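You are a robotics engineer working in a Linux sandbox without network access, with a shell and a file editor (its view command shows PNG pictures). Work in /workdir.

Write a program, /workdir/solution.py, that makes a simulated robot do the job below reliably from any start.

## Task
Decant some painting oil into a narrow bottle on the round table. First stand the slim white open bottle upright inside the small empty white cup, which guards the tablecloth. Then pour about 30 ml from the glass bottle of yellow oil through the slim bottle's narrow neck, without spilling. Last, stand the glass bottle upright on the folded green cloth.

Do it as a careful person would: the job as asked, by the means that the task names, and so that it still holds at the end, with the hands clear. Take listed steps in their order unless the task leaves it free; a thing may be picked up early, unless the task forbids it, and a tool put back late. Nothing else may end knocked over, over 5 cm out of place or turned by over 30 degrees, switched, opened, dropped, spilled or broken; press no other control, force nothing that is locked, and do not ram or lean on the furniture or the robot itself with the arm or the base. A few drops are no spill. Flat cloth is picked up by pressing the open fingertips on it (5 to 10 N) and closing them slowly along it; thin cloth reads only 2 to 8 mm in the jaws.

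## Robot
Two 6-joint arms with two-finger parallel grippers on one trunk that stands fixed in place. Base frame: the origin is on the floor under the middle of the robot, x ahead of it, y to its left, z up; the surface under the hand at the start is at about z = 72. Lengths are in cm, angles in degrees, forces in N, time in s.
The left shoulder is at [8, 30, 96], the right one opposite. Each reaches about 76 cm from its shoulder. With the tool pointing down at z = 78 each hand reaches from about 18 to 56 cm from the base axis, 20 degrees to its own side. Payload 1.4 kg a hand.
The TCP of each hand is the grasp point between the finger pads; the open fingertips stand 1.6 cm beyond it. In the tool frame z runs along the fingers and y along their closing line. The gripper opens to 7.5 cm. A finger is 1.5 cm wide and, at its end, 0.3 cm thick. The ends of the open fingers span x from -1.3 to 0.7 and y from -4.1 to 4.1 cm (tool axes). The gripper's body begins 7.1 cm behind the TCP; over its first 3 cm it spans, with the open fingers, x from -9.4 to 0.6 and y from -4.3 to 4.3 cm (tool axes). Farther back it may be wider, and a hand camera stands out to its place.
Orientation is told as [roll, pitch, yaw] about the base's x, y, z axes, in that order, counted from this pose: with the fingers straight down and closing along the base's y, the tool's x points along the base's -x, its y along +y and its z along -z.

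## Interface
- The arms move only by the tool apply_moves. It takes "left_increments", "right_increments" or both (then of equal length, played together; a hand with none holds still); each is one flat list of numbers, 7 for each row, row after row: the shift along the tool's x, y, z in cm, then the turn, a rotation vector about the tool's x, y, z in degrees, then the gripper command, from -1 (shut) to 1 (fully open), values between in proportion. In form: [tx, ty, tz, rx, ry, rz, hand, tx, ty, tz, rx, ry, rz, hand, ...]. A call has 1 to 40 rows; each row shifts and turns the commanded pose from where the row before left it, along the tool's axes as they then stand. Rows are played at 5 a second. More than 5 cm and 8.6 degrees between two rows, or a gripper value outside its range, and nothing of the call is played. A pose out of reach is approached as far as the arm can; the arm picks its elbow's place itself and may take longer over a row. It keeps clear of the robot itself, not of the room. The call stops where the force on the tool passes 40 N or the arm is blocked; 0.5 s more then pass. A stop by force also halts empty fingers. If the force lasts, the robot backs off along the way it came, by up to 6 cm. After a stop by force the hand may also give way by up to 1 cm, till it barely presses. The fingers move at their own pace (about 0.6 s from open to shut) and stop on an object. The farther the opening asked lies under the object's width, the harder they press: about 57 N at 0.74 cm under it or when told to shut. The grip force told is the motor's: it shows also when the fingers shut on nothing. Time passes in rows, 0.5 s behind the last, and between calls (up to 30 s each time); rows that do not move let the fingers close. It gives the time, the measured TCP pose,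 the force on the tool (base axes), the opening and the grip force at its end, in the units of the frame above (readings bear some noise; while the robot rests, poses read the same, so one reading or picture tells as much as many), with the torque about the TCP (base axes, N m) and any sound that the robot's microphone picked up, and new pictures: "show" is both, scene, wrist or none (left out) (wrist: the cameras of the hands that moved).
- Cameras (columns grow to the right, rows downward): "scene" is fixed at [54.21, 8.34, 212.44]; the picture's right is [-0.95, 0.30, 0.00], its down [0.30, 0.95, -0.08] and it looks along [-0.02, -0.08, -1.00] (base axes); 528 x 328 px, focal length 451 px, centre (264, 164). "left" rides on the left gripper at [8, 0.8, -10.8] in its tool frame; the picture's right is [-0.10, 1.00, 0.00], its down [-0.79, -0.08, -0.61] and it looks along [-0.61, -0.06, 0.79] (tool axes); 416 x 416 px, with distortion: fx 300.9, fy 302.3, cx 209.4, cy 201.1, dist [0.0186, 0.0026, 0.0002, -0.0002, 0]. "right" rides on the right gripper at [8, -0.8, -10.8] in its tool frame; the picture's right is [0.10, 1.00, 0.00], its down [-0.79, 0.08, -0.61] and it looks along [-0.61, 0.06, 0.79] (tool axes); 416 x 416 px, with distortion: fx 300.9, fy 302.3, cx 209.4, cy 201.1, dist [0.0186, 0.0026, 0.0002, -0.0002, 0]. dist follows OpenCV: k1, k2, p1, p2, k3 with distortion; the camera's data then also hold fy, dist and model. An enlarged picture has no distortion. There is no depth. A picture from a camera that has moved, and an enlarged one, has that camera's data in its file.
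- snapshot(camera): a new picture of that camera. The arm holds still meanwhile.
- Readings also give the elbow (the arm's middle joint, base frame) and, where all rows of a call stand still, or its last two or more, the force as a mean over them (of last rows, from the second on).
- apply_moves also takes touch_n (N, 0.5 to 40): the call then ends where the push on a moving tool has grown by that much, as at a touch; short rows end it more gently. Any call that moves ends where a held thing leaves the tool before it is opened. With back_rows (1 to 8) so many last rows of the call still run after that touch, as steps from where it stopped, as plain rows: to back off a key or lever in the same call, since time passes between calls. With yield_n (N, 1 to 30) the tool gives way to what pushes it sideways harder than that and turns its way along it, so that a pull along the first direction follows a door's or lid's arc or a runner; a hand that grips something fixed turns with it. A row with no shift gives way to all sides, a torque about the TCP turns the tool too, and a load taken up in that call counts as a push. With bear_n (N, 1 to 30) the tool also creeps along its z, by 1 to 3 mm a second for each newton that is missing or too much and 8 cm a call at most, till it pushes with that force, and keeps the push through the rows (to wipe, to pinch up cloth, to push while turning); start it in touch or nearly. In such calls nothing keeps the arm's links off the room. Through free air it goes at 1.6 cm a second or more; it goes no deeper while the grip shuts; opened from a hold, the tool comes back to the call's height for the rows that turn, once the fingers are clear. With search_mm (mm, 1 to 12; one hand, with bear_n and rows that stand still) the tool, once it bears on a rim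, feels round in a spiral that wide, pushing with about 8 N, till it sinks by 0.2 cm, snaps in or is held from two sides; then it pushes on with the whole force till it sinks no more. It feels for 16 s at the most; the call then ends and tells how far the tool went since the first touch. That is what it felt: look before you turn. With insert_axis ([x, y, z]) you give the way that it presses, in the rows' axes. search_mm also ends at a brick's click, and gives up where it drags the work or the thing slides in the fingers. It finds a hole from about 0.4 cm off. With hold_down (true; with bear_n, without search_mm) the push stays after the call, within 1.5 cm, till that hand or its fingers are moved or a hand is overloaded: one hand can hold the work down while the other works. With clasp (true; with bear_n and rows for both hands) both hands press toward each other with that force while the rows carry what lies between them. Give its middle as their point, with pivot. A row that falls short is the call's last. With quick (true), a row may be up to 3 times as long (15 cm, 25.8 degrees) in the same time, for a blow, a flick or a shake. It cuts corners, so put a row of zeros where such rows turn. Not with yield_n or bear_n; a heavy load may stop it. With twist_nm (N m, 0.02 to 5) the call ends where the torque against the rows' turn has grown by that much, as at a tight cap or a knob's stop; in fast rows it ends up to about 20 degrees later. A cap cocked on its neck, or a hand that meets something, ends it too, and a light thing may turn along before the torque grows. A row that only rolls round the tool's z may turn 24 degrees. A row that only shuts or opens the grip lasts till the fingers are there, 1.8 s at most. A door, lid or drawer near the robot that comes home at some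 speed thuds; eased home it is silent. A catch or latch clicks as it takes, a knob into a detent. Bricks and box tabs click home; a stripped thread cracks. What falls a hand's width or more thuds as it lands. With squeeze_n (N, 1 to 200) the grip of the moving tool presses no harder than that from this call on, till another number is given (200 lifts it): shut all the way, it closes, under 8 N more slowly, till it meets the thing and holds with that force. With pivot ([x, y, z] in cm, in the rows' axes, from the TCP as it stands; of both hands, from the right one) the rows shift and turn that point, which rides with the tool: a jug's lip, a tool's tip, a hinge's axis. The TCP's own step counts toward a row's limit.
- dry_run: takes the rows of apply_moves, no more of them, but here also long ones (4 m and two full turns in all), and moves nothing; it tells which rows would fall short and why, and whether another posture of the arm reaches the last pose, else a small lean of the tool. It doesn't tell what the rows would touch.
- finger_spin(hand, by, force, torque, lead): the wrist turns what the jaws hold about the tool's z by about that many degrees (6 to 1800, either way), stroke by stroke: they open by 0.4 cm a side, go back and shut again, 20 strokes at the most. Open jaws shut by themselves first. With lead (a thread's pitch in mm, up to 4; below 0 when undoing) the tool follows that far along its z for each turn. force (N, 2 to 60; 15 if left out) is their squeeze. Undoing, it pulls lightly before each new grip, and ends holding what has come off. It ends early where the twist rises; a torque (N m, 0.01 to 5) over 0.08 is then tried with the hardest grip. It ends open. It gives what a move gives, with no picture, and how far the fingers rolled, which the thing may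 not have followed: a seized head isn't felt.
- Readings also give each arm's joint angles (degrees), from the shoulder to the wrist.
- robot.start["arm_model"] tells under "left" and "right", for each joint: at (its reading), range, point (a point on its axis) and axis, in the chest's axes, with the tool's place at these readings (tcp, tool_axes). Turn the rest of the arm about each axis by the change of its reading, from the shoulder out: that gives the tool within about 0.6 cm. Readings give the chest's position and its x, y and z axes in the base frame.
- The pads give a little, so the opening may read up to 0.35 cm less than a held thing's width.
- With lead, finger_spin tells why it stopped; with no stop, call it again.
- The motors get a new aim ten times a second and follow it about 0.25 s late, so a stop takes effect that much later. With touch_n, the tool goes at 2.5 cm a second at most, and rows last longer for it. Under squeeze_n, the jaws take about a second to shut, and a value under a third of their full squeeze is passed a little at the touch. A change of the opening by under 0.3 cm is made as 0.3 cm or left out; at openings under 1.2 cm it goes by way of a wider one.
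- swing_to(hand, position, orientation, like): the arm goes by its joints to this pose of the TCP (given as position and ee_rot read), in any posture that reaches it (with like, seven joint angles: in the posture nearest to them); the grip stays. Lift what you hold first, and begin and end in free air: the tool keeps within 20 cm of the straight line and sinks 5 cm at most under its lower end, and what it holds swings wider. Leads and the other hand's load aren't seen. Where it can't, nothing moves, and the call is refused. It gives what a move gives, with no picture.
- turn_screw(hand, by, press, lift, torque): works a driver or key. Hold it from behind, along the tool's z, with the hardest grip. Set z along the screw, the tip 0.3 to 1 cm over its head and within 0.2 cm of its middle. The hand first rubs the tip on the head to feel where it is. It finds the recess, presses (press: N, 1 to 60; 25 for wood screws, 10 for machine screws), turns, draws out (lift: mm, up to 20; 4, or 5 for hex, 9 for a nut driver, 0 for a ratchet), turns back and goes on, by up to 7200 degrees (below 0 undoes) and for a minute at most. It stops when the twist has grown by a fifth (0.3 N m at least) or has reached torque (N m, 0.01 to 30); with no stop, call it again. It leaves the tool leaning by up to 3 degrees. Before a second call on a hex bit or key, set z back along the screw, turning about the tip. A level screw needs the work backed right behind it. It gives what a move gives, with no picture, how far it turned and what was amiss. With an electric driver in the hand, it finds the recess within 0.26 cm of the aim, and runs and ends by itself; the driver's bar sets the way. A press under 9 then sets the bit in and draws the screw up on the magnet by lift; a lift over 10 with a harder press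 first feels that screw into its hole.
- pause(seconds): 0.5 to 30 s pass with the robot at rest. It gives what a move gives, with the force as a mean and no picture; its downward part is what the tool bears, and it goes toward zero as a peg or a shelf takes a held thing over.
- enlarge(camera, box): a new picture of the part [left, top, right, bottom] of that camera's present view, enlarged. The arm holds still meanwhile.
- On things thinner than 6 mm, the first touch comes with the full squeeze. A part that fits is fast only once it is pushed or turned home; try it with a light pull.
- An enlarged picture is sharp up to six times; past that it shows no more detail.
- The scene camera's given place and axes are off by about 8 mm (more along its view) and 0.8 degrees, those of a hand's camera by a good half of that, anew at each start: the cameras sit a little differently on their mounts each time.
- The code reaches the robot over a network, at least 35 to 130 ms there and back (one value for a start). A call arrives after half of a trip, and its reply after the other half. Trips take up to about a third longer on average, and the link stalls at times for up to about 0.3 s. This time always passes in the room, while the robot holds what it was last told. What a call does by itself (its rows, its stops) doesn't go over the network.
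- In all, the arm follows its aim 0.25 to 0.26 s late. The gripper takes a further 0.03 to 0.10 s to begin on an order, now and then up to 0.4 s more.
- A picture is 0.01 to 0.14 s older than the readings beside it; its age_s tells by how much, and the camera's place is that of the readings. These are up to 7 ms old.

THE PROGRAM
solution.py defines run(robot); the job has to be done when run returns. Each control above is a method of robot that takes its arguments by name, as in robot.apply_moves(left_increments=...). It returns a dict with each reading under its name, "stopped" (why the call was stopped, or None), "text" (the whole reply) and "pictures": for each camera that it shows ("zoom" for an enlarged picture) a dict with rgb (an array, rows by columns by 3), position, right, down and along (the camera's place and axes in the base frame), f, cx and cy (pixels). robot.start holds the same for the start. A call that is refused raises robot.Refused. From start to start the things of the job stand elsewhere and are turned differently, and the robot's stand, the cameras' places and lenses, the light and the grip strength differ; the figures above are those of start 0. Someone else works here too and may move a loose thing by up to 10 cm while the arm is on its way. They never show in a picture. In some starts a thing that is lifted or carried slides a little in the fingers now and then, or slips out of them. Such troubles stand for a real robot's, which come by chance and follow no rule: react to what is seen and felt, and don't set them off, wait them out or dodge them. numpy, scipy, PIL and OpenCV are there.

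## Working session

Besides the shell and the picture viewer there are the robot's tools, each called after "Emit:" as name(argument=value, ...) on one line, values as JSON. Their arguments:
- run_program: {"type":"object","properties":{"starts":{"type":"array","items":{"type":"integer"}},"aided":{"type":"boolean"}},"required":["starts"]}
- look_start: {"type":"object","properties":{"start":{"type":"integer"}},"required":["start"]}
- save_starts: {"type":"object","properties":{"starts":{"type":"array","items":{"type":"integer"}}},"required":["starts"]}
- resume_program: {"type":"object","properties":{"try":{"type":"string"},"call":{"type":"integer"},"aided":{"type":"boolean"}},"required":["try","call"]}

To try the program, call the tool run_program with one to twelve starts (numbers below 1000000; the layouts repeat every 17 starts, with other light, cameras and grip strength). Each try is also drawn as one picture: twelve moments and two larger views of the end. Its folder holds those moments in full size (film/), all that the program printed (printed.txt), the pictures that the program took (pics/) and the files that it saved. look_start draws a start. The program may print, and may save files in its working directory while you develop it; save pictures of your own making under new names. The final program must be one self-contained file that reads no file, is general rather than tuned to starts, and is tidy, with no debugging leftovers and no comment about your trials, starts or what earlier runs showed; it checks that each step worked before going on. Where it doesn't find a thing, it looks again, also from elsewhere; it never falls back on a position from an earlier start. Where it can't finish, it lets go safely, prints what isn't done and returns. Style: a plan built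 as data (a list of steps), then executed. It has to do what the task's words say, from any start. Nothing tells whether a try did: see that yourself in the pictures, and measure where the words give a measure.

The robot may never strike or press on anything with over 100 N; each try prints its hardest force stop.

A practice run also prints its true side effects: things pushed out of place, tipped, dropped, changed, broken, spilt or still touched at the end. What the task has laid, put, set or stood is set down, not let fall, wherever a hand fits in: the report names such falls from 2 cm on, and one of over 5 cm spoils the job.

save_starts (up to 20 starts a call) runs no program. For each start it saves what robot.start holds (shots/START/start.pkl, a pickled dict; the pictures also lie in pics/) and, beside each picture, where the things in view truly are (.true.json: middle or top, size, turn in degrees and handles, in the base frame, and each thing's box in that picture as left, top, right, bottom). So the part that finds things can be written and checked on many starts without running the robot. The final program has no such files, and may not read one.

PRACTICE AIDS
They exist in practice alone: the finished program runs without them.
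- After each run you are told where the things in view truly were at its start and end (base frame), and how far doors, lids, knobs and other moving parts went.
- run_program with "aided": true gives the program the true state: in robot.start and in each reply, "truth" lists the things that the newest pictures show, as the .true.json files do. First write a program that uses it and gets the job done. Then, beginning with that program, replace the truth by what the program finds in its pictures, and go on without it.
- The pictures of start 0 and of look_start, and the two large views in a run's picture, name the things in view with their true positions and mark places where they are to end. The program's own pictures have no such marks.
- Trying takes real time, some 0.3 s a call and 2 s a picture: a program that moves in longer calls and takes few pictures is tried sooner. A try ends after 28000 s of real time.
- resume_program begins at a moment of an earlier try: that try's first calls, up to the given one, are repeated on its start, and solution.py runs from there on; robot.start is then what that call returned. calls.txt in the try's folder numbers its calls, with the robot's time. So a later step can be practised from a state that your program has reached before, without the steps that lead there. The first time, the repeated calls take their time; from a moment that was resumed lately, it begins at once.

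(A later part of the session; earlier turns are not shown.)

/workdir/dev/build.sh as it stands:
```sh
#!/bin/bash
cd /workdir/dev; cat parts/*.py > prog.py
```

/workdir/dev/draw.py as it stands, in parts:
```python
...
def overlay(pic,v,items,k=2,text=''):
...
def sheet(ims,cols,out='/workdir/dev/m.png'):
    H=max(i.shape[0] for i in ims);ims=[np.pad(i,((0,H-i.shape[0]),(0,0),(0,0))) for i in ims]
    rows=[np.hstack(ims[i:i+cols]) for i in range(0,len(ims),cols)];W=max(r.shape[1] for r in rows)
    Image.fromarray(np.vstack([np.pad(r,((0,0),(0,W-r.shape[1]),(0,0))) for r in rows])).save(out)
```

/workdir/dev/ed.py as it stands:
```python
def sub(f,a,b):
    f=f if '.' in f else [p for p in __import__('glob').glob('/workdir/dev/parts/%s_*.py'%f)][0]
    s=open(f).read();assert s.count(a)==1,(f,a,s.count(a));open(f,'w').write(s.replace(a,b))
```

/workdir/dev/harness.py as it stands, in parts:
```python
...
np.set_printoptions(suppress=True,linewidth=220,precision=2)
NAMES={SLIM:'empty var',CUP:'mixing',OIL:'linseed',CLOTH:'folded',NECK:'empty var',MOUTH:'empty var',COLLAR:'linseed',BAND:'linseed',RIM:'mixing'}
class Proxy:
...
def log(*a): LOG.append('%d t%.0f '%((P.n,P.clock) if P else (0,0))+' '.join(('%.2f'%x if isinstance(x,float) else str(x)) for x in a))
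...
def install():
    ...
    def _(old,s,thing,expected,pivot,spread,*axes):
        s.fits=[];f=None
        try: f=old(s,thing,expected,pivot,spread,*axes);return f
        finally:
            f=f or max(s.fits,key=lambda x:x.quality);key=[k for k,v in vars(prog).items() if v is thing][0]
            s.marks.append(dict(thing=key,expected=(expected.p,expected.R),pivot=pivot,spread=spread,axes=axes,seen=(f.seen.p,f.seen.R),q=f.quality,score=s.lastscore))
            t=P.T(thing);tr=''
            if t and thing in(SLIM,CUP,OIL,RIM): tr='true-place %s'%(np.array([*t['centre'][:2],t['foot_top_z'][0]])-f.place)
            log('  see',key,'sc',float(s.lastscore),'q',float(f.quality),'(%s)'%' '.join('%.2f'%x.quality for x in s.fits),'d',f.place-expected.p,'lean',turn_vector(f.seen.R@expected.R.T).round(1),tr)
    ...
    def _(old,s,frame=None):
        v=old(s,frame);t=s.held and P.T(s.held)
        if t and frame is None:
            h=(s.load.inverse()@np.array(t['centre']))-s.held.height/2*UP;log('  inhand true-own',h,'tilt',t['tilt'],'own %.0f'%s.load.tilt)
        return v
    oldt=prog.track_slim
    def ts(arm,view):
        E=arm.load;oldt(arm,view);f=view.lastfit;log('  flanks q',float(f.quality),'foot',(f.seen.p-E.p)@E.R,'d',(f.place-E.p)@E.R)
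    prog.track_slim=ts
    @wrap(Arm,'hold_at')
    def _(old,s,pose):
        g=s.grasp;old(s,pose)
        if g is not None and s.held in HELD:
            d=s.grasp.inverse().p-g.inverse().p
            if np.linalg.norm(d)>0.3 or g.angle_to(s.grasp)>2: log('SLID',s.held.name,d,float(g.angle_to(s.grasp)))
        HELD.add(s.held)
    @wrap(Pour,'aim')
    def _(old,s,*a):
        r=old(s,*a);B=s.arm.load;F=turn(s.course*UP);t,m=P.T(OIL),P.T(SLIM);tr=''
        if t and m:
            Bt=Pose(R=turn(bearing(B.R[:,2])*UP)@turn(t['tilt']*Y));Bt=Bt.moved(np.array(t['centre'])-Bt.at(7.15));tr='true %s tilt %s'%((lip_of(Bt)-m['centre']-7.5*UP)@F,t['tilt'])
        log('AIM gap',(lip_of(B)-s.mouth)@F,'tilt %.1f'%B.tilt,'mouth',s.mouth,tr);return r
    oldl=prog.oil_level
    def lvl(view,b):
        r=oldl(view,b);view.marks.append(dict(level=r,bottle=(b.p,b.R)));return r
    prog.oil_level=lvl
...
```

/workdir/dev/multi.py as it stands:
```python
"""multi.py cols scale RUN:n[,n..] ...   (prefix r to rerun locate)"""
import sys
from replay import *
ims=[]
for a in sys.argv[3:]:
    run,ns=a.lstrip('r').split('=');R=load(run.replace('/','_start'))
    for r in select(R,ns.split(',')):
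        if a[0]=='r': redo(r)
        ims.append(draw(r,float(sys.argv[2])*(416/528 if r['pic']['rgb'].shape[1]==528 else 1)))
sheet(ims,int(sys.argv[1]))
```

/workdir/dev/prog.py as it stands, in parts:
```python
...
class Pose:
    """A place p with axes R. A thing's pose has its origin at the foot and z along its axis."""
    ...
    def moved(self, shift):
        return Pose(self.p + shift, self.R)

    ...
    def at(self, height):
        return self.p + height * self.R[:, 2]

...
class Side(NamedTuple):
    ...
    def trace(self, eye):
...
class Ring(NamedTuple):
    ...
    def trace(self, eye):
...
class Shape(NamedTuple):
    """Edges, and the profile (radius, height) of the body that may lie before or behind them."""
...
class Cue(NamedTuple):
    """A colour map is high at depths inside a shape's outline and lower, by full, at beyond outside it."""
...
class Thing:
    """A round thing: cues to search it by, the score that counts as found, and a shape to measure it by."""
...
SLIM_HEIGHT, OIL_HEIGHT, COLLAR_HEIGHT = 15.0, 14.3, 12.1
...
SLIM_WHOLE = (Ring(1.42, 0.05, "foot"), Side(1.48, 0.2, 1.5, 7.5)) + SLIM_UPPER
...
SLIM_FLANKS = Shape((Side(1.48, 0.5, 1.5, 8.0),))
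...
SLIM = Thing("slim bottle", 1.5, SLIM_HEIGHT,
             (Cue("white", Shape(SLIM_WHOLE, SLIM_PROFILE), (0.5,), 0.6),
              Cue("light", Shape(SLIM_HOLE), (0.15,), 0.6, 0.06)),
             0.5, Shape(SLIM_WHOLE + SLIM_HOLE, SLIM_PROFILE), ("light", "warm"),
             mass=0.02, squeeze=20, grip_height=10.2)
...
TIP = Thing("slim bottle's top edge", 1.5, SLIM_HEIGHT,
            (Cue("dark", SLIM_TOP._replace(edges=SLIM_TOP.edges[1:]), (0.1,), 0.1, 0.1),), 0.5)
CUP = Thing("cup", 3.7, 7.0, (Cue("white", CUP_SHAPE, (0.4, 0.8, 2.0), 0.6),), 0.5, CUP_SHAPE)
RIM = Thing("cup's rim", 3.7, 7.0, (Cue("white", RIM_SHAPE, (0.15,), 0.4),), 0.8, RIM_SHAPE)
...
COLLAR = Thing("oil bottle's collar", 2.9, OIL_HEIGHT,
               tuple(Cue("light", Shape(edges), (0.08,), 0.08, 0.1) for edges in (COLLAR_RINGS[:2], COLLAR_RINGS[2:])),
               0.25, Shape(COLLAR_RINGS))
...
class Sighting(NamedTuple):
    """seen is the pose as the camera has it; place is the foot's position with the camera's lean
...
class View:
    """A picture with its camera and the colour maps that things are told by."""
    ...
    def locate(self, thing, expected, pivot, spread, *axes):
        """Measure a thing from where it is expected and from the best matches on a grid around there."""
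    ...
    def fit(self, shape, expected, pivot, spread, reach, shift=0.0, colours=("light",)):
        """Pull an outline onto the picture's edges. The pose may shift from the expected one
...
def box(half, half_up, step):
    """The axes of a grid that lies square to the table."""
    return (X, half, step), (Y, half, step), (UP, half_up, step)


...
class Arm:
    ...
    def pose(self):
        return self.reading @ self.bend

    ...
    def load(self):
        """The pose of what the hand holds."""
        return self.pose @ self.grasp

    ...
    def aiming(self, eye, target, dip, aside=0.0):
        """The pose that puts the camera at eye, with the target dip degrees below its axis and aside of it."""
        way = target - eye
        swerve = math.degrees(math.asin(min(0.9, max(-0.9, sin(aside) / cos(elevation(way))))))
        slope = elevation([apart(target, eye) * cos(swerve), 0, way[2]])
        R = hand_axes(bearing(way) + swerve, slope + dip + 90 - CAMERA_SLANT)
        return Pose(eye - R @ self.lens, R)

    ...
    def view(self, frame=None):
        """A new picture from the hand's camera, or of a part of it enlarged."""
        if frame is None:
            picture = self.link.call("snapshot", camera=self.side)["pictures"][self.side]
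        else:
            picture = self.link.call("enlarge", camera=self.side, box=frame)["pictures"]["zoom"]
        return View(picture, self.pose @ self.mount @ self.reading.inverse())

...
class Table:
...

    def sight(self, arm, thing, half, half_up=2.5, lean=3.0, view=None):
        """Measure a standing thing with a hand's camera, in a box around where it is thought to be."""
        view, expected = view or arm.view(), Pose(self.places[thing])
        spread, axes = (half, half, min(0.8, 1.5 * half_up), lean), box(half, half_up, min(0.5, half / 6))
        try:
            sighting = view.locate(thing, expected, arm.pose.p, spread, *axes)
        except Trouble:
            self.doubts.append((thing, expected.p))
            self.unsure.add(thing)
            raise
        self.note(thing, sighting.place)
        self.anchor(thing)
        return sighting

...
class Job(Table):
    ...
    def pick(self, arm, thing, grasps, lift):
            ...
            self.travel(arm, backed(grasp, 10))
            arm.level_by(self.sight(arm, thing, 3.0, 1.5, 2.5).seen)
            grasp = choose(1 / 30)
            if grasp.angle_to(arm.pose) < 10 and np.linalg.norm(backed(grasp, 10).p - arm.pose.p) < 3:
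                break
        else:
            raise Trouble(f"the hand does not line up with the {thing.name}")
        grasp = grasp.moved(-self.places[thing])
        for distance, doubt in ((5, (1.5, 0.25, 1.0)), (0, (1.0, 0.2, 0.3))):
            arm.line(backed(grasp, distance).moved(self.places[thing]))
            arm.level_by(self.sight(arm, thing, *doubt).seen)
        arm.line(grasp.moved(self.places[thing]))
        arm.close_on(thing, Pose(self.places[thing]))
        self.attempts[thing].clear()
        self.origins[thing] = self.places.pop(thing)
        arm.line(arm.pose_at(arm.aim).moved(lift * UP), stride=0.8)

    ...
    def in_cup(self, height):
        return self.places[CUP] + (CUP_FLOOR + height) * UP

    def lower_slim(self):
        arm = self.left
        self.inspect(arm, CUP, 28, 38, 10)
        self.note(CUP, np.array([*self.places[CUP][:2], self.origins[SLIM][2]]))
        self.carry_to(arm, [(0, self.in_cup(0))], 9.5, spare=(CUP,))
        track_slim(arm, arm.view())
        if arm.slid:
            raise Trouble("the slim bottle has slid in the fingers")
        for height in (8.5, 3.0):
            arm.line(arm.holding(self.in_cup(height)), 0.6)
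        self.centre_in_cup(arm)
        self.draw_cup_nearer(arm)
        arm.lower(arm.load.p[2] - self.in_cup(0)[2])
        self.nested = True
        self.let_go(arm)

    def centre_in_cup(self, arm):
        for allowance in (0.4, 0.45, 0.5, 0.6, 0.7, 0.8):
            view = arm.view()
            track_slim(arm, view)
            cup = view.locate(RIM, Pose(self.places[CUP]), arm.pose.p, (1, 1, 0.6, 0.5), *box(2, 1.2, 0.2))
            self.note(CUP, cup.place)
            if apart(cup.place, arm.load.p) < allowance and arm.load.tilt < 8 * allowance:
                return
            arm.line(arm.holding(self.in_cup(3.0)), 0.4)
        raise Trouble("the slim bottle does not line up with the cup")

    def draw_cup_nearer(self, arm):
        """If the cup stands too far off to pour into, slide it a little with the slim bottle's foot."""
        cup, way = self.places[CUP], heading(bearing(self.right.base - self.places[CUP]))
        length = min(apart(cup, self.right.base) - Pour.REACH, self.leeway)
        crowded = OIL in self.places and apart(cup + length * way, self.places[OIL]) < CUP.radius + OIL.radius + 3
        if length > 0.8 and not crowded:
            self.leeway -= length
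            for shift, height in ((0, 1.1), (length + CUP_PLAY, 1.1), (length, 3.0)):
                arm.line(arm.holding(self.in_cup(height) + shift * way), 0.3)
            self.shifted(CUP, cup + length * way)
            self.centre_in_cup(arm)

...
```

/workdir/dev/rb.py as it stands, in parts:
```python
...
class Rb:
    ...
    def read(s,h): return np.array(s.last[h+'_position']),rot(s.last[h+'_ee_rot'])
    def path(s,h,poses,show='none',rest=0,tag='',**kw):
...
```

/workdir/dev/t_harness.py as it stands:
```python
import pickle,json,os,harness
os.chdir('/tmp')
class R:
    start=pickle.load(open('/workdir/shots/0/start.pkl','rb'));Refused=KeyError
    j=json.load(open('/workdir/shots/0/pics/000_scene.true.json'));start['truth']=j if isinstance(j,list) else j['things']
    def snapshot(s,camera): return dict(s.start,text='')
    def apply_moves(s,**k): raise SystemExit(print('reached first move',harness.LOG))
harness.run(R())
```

View /workdir/dev/m.png

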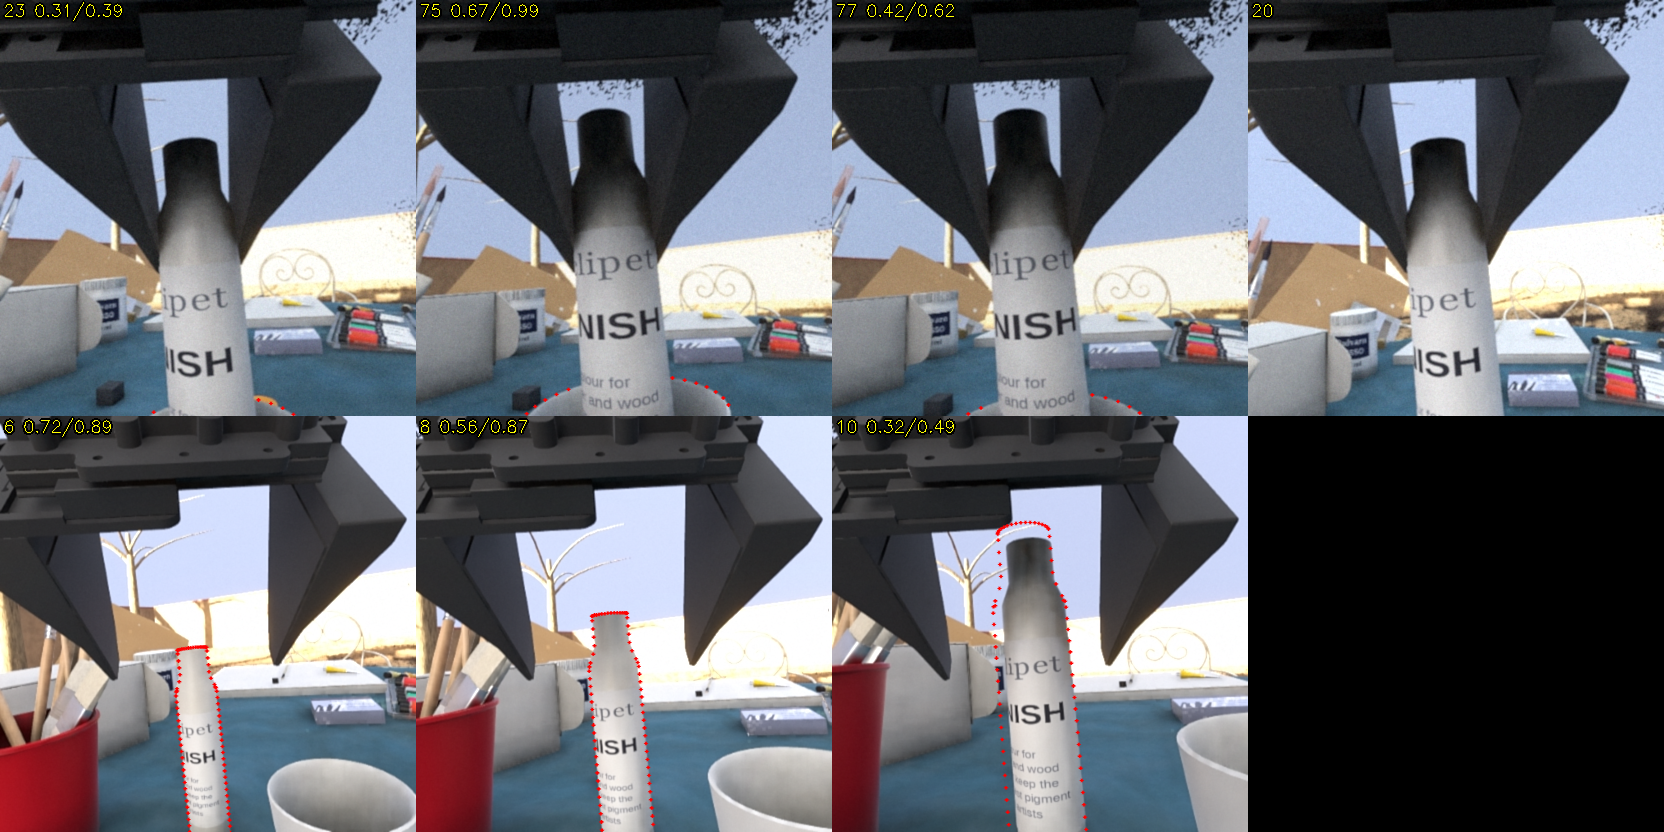

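```bash
cd /workdir/dev; cat > t_near.py <<'E'
import glob,pickle,sys,time,os,dataclasses
from draw import *
np.set_printoptions(suppress=True,precision=2,linewidth=220)
rep=dataclasses.replace
if not os.path.exists('/tmp/near.pkl'):
    D=[]
    for f in sorted(glob.glob('/workdir/runs/0[3-9]*/trace.pkl')+glob.glob('/workdir/runs/028*/trace.pkl')):
        for r in pickle.load(open(f,'rb')):
            for m in r['marks']:
                if m.get('thing')=='SLIM' and m['spread'][0]<=3: D.append((f.split('/')[-2]+':%d'%r['n'],r['pic'],r['corr'],m))
    pickle.dump(D,open('/tmp/near.pkl','wb'))
D=pickle.load(open('/tmp/near.pkl','rb'))
exec(open('/tmp/variants.py').read())
rng=np.random.default_rng(1);bad={k:[] for k in V};n=0
for name,pic,corr,m in D:
    if m['spread'][0] not in [float(x) for x in sys.argv[1].split(',')]: continue
    v=View(pic,Pose(*corr));S=Pose(*m['seen']);E0=Pose(*m['expected']);h=m['spread'][0]
    if m['q']<0.6: print('unsure ref',name,m['q']);S=v.fit(SLIM.shape,E0,m['pivot'],m['spread'],0.7,0.0,SLIM.colours);print(S.quality);S=S.seen
    for t in range(2):
        E=E0.moved(rng.normal(0,1,3)*[0.3*h,0.3*h,0.1]*t);n+=1
        for k,fn in V.items():
            try:
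                f=fn(v,E,m);e=f.seen.at(10)-S.at(10)
                if np.linalg.norm(e)>0.5: bad[k].append((name,t,'wrong',e.round(1).tolist(),round(f.quality,2),round(m['q'],2)))
            except Trouble: bad[k].append((name,t,'fail'))
for k in V: print(k,len(bad[k]),'of',n,bad[k][:12])
E
cat > /tmp/variants.py <<'E'
loc=lambda th:(lambda v,E,m:v.locate(th,E,m['pivot'],m['spread'],*m['axes']))
LOW=rep(SLIM,cues=(Cue("white",Shape(SLIM_WHOLE[:2]),(0.3,),0.3),))
def two(v,E,m):
    a=v.fit(SLIM.shape,E,m['pivot'],m['spread'],0.7,0.0,SLIM.colours)
    try: b=loc(SLIM)(v,E,m)
    except Trouble:
        if a.quality<0.7: raise
        return a
    return a if a.quality>b.quality+0.05 else b
V={'old':loc(SLIM),'low':loc(LOW),'two':two}
E
time python t_near.py 1.0;  python t_near.py 1.5,3
```

```text
unsure ref 035_start135:21 0.37392832532540926
0.5658227599056024
unsure ref 035_start135:33 0.4836293486336351
0.5477866673504507
unsure ref 035_start135:45 0.4276042514108373
0.5831082629213825
unsure ref 035_start135:57 0.5992237276584644
0.5797318636831442
unsure ref 039_start160:10 0.48774502530497466
0.8461464084911534
old 15 of 106 [('028_start103:10', 1, 'fail'), ('028_start115:10', 1, 'fail'), ('032_start103:10', 1, 'wrong', [0.5, 0.2, 0.1], np.float64(0.65), np.float64(0.93)), ('035_start135:21', 0, 'fail'), ('035_start135:21', 1, 'fail'), ('035_start135:33', 0, 'fail'), ('035_start135:33', 1, 'fail'), ('035_start135:45', 0, 'fail'), ('035_start135:45', 1, 'fail'), ('035_start135:57', 1, 'fail'), ('038_start140:10', 1, 'fail'), ('038_start144:12', 1, 'fail')]
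low 9 of 106 [('028_start108:10', 0, 'wrong', [0.1, -0.0, 1.5], np.float64(0.9), np.float64(0.75)), ('028_start108:10', 1, 'wrong', [0.0, -0.0, 1.7], np.float64(0.87), np.float64(0.75)), ('028_start116:10', 0, 'wrong', [0.1, -0.0, 0.7], np.float64(0.9), np.float64(0.83)), ('028_start116:10', 1, 'wrong', [0.1, -0.0, 0.7], np.float64(0.9), np.float64(0.83)), ('035_start135:33', 0, 'fail'), ('035_start135:33', 1, 'fail'), ('035_start135:45', 0, 'fail'), ('039_start165:10', 0, 'wrong', [0.0, -0.0, -0.7], np.float64(0.88), np.float64(0.81)), ('039_start165:10', 1, 'wrong', [0.0, -0.0, -0.5], np.float64(0.83), np.float64(0.81))]
two 15 of 106 [('028_start108:10', 0, 'wrong', [0.0, -0.0, 1.0], np.float64(0.82), np.float64(0.75)), ('028_start115:10', 1, 'fail'), ('035_start135:21', 0, 'fail'), ('035_start135:21', 1, 'fail'), ('035_start135:33', 0, 'fail'), ('035_start135:33', 1, 'fail'), ('035_start135:45', 0, 'fail'), ('035_start135:45', 1, 'fail'), ('035_start135:57', 1, 'fail'), ('038_start140:10', 1, 'fail'), ('038_start153:10', 0, 'wrong', [0.0, -0.0, -0.7], np.float64(0.85), np.float64(0.72)), ('038_start153:10', 1, 'wrong', [0.0, -0.0, -0.7], np.float64(0.85), np.float64(0.72))]
unsure ref 035_start135:8 0.5281763555557143
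0.5209680936664322
unsure ref 035_start135:19 0.5729819100081854
0.5514445990930532
unsure ref 037_start130:6 0.3617532289506294
0.20806980850237283
old 13 of 226 [('028_start108:6', 1, 'wrong', [0.1, -0.0, 0.6], np.float64(0.92), np.float64(0.81)), ('028_start116:6', 1, 'wrong', [-0.1, -0.0, -1.1], np.float64(0.77), np.float64(0.95)), ('034_start1:6', 1, 'wrong', [0.1, -0.0, 0.9], np.float64(0.9), np.float64(0.83)), ('035_start135:6', 1, 'wrong', [-0.1, -0.0, -1.4], np.float64(0.81), np.float64(0.75)), ('035_start135:8', 0, 'fail'), ('035_start135:8', 1, 'fail'), ('035_start135:29', 1, 'wrong', [0.1, 0.0, 0.6], np.float64(0.75), np.float64(0.79)), ('035_start135:41', 1, 'wrong', [0.1, 0.0, 1.3], np.float64(0.8), np.float64(0.84)), ('037_start130:6', 0, 'fail'), ('037_start130:6', 1, 'fail'), ('038_start145:6', 1, 'wrong', [-0.1, 0.0, -0.5], np.float64(0.86), np.float64(0.95)), ('038_start153:6', 1, 'wrong', [0.0, -0.0, -0.6], np.float64(0.84), np.float64(0.9))]
low 42 of 226 [('028_start103:6', 0, 'wrong', [-0.0, -0.1, 2.0], np.float64(0.88), np.float64(0.85)), ('028_start103:6', 1, 'wrong', [-0.0, -0.1, 2.0], np.float64(0.86), np.float64(0.85)), ('028_start104:6', 0, 'wrong', [0.1, -0.0, 0.7], np.float64(0.77), np.float64(0.87)), ('028_start104:6', 1, 'wrong', [0.1, -0.0, 0.7], np.float64(0.77), np.float64(0.87)), ('028_start108:6', 0, 'wrong', [0.1, -0.0, 0.6], np.float64(0.92), np.float64(0.81)), ('028_start108:6', 1, 'wrong', [0.1, -0.0, 0.8], np.float64(0.92), np.float64(0.81)), ('028_start108:8', 0, 'wrong', [0.0, -0.0, 0.8], np.float64(0.92), np.float64(0.74)), ('028_start108:8', 1, 'wrong', [0.0, -0.0, 0.8], np.float64(0.92), np.float64(0.74)), ('028_start114:8', 0, 'wrong', [-0.0, 0.0, 0.5], np.float64(0.9), np.float64(0.85)), ('028_start117:6', 1, 'wrong', [0.0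, 0.0, 0.8], np.float64(0.91), np.float64(0.83)), ('032_start103:6', 0, 'wrong', [-0.0, -0.1, 1.7], np.float64(0.83), np.float64(0.86)), ('032_start103:6', 1, 'wrong', [-0.0, -0.1, 1.7], np.float64(0.83), np.float64(0.86))]
two 15 of 226 [('028_start108:6', 1, 'wrong', [0.1, -0.0, 0.6], np.float64(0.92), np.float64(0.81)), ('028_start108:8', 0, 'wrong', [0.0, -0.0, 0.8], np.float64(0.92), np.float64(0.74)), ('028_start108:8', 1, 'wrong', [0.0, -0.0, 0.8], np.float64(0.92), np.float64(0.74)), ('028_start116:6', 1, 'wrong', [-0.1, -0.0, -1.1], np.float64(0.77), np.float64(0.95)), ('034_start1:6', 1, 'wrong', [0.1, -0.0, 0.9], np.float64(0.9), np.float64(0.83)), ('035_start135:6', 1, 'wrong', [-0.1, -0.0, -1.4], np.float64(0.81), np.float64(0.75)), ('035_start135:8', 0, 'fail'), ('035_start135:8', 1, 'fail'), ('035_start135:29', 1, 'wrong', [0.1, 0.0, 0.6], np.float64(0.75), np.float64(0.79)), ('035_start135:41', 1, 'wrong', [0.1, 0.0, 1.3], np.float64(0.8), np.float64(0.84)), ('037_start130:6', 0, 'fail'), ('037_start130:6', 1, 'fail')]
real	2m25.355s
user	2m21.974s
sys	0m1.670s
```

```bash
cd /workdir/dev; python multi.py 4 1.15 035/135=8,21,33,57 028/108=6,10 038/153=10 039/165=10
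```

```text
(no output)
```

View /workdir/dev/m.png

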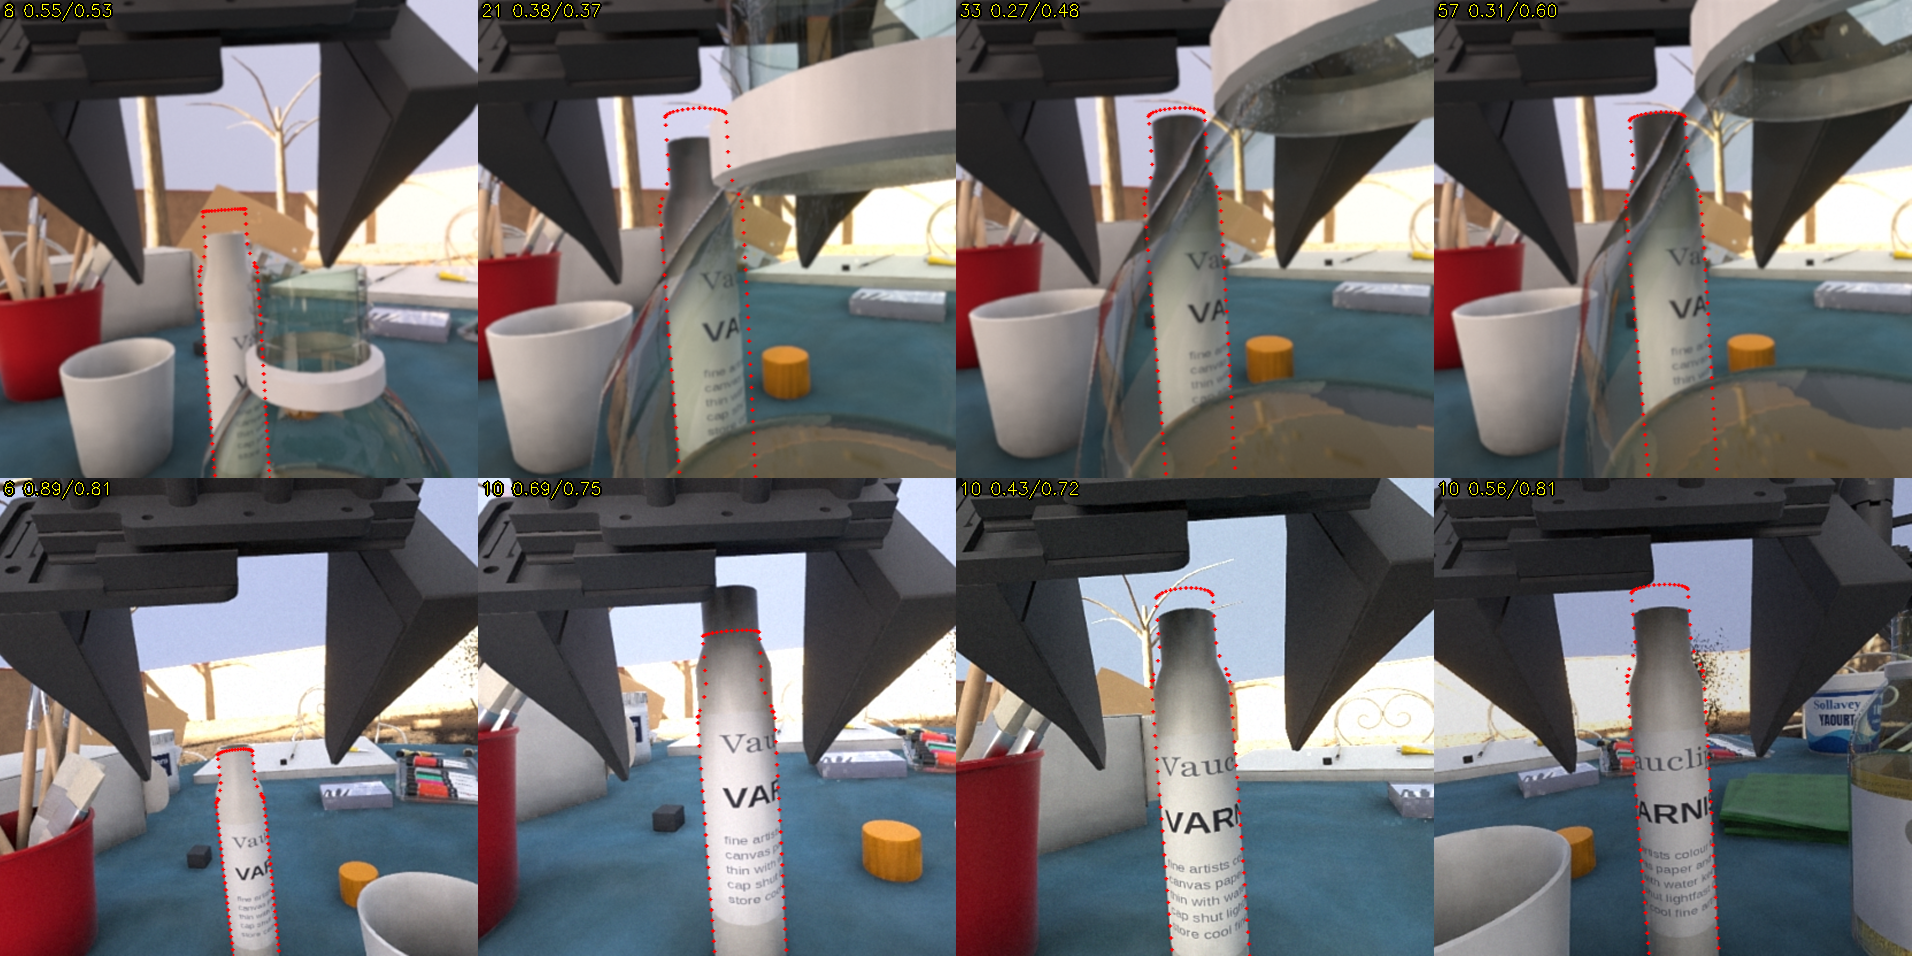

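```bash
cd /workdir/dev; cat > t_near2.py <<'E'
import glob,pickle,sys,time,os,dataclasses
from draw import *
np.set_printoptions(suppress=True,precision=2,linewidth=220)
rep=dataclasses.replace
D=pickle.load(open('/tmp/near.pkl','rb'))
SH=rep(SLIM,cues=(Cue("white",SLIM_FLANKS,(0.25,),0.25),)+TIP.cues,enough=0.5)
rng=np.random.default_rng(1);ims=[]
for name,pic,corr,m in D:
    if m['spread'][0]!=1.0 or name.startswith('035_start135'): continue
    v=View(pic,Pose(*corr));S=Pose(*m['seen']);E0=Pose(*m['expected']);out=[];t0=time.time()
    for t in range(4):
        E=E0.moved(rng.normal(0,1,3)*[0.3,0.3,0.3]*(t>0))
        try: f=v.locate(SH,E,m['pivot'],(1,1,0.8,0.3),*box(1.0,2.0,1/6));out.append([*(f.seen.p-S.p),f.quality])
        except Trouble: out.append([np.nan]*4)
        if t==0: first=f
    o=np.array(out)
    if np.isnan(o).any() or np.abs(o[0,:3]).max()>0.3 or o.std(0).max()>0.1:
        print(name,'q was %.2f'%m['q'],o[0],'sd',o.std(0),'%.2fs'%((time.time()-t0)/4));ims.append(overlay(pic,v,[(SLIM.shape,first.seen,(255,0,0))],1,name)[:,90:330])
sheet(ims,8)
E
python t_near2.py
```

```text
028_start108:10 q was 0.75 [ 0.04 -0.01  1.5   0.9 ] sd [0. 0. 0. 0.] 0.26s
028_start116:10 q was 0.83 [ 0.06 -0.03  0.45  0.95] sd [0. 0. 0. 0.] 0.18s
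038_start153:10 q was 0.72 [ 0.02 -0.   -0.69  0.83] sd [0.   0.   0.   0.01] 0.35s
039_start160:10 q was 0.49 [ 1.33 -0.56 -0.07  0.88] sd [0.   0.   0.   0.01] 0.26s
039_start165:10 q was 0.81 [ 0.01 -0.02 -0.74  0.86] sd [0.   0.   0.   0.01] 0.43s
```

View /workdir/dev/m.png

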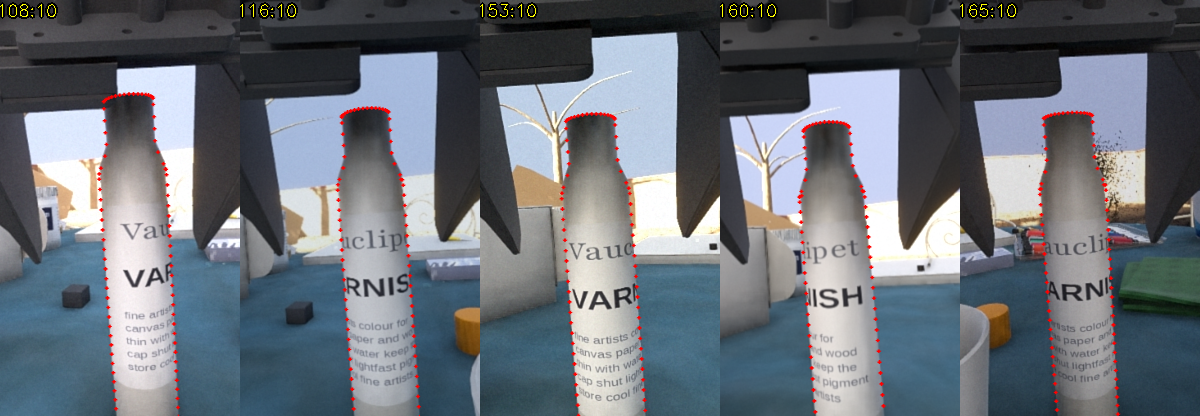

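```bash
cd /workdir/dev; cat > /tmp/e.py <<'E'
from ed import sub
sub('b','''CUP = Thing(''','''SHADED = Thing("slim bottle between the fingers", 1.5, SLIM_HEIGHT,
               (Cue("white", SLIM_FLANKS, (0.25,), 0.25), *TIP.cues), 0.5, SLIM.shape, SLIM.colours)
CUP = Thing(''')
sub('e','''    def sight(self, arm, thing, half, half_up=2.5, lean=3.0, view=None):
        """Measure a standing thing with a hand's camera, in a box around where it is thought to be."""''','''    def sight(self, arm, thing, half, half_up=2.5, lean=3.0, guise=None, view=None):
        """Measure a standing thing (or its guise) with a hand's camera, in a box around where it is thought to be."""''')
sub('e','sighting = view.locate(thing, expected, arm.pose.p','sighting = view.locate(guise or thing, expected, arm.pose.p')
sub('g','''        for distance, doubt in ((5, (1.5, 0.25, 1.0)), (0, (1.0, 0.2, 0.3))):
''','''        last_look = (1.0, 2.0, 0.3, SHADED) if thing is SLIM else (1.0, 0.2, 0.3)
        for distance, look in ((5, (1.5, 0.25, 1.0)), (0, last_look)):
''')
sub('g','self.sight(arm, thing, *doubt)','self.sight(arm, thing, *look)')
sub('g','''of it."""

    def __init__''','''of it."""

    DIPPED = 1.8        # with the slim bottle this high over the cup's floor, the hand's camera sees the rim

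    def __init__''')
sub('g','for height in (8.5, 3.0):','for height in (8.5, self.DIPPED):')
sub('g','self.in_cup(3.0)','self.in_cup(self.DIPPED)')
sub('g','(length, 3.0))','(length, self.DIPPED))')
sub('harness.py','NAMES={SLIM',"NAMES={SHADED:'empty var',SLIM")
sub('harness.py','thing in(SLIM,CUP','thing in(SHADED,SLIM,CUP')
sub('harness.py',"""    prog.track_slim=ts
""","""    prog.track_slim=ts
    oldc=prog.track_collar
    def tc(arm,view):
        E=arm.load;view.lastfit=Sighting(E,E.p,0.0)
        try: oldc(arm,view)
        finally:
            f=view.lastfit;log('  see COLLAR sc',float(view.lastscore),'q',float(f.quality),'d',(f.seen.p-E.p)@E.R)
            view.marks.append(dict(thing='COLLAR',expected=(E.p,E.R),pivot=arm.pose.p,spread=None,axes=None,seen=(arm.load.p,arm.load.R),q=f.quality,score=view.lastscore))
    prog.track_collar=tc
""")
E
PYTHONPATH=.:$PYTHONPATH python /tmp/e.py; ./build.sh; awk 'length>120' prog.py; python t_harness.py; ls extra.py; cat ../solution.py
```

```text
reached first move ['0 t0   see FINGERS sc 0.97 q 0.99 (0.19 0.99) d [ 0.42  0.52 -0.37] lean [ 0. -0. -0.] ', '0 t0 mount left [ 0.41 -0.52 -0.37]', '0 t0   see FINGERS sc 0.98 q 0.99 (0.64 0.99) d [-0.34 -0.52  0.7 ] lean [-0. -0.  0.] ', '0 t0 mount right [-0.34  0.52  0.69]', '0 t0 ## find the things', '1 t0 KEYS snapshot True True [-0.3, 0.1, 0.0]', '1 t0 survey 0.63 0.81 0.92 0.85 oil  [45.5  9.5]e[ 1.1 -0.2] cup [58.5 11.5]e[ 0.9 -0.2] slim [68. 18.]e[0.7 0. ] gree [ 53. -10.]e[ 1.2 -0.3]', '1 t0 ## pick up the slim bottle']
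import sys
sys.path.insert(0,'/workdir/dev')
from harness import run
ls: cannot access 'extra.py': No such file or directory
```

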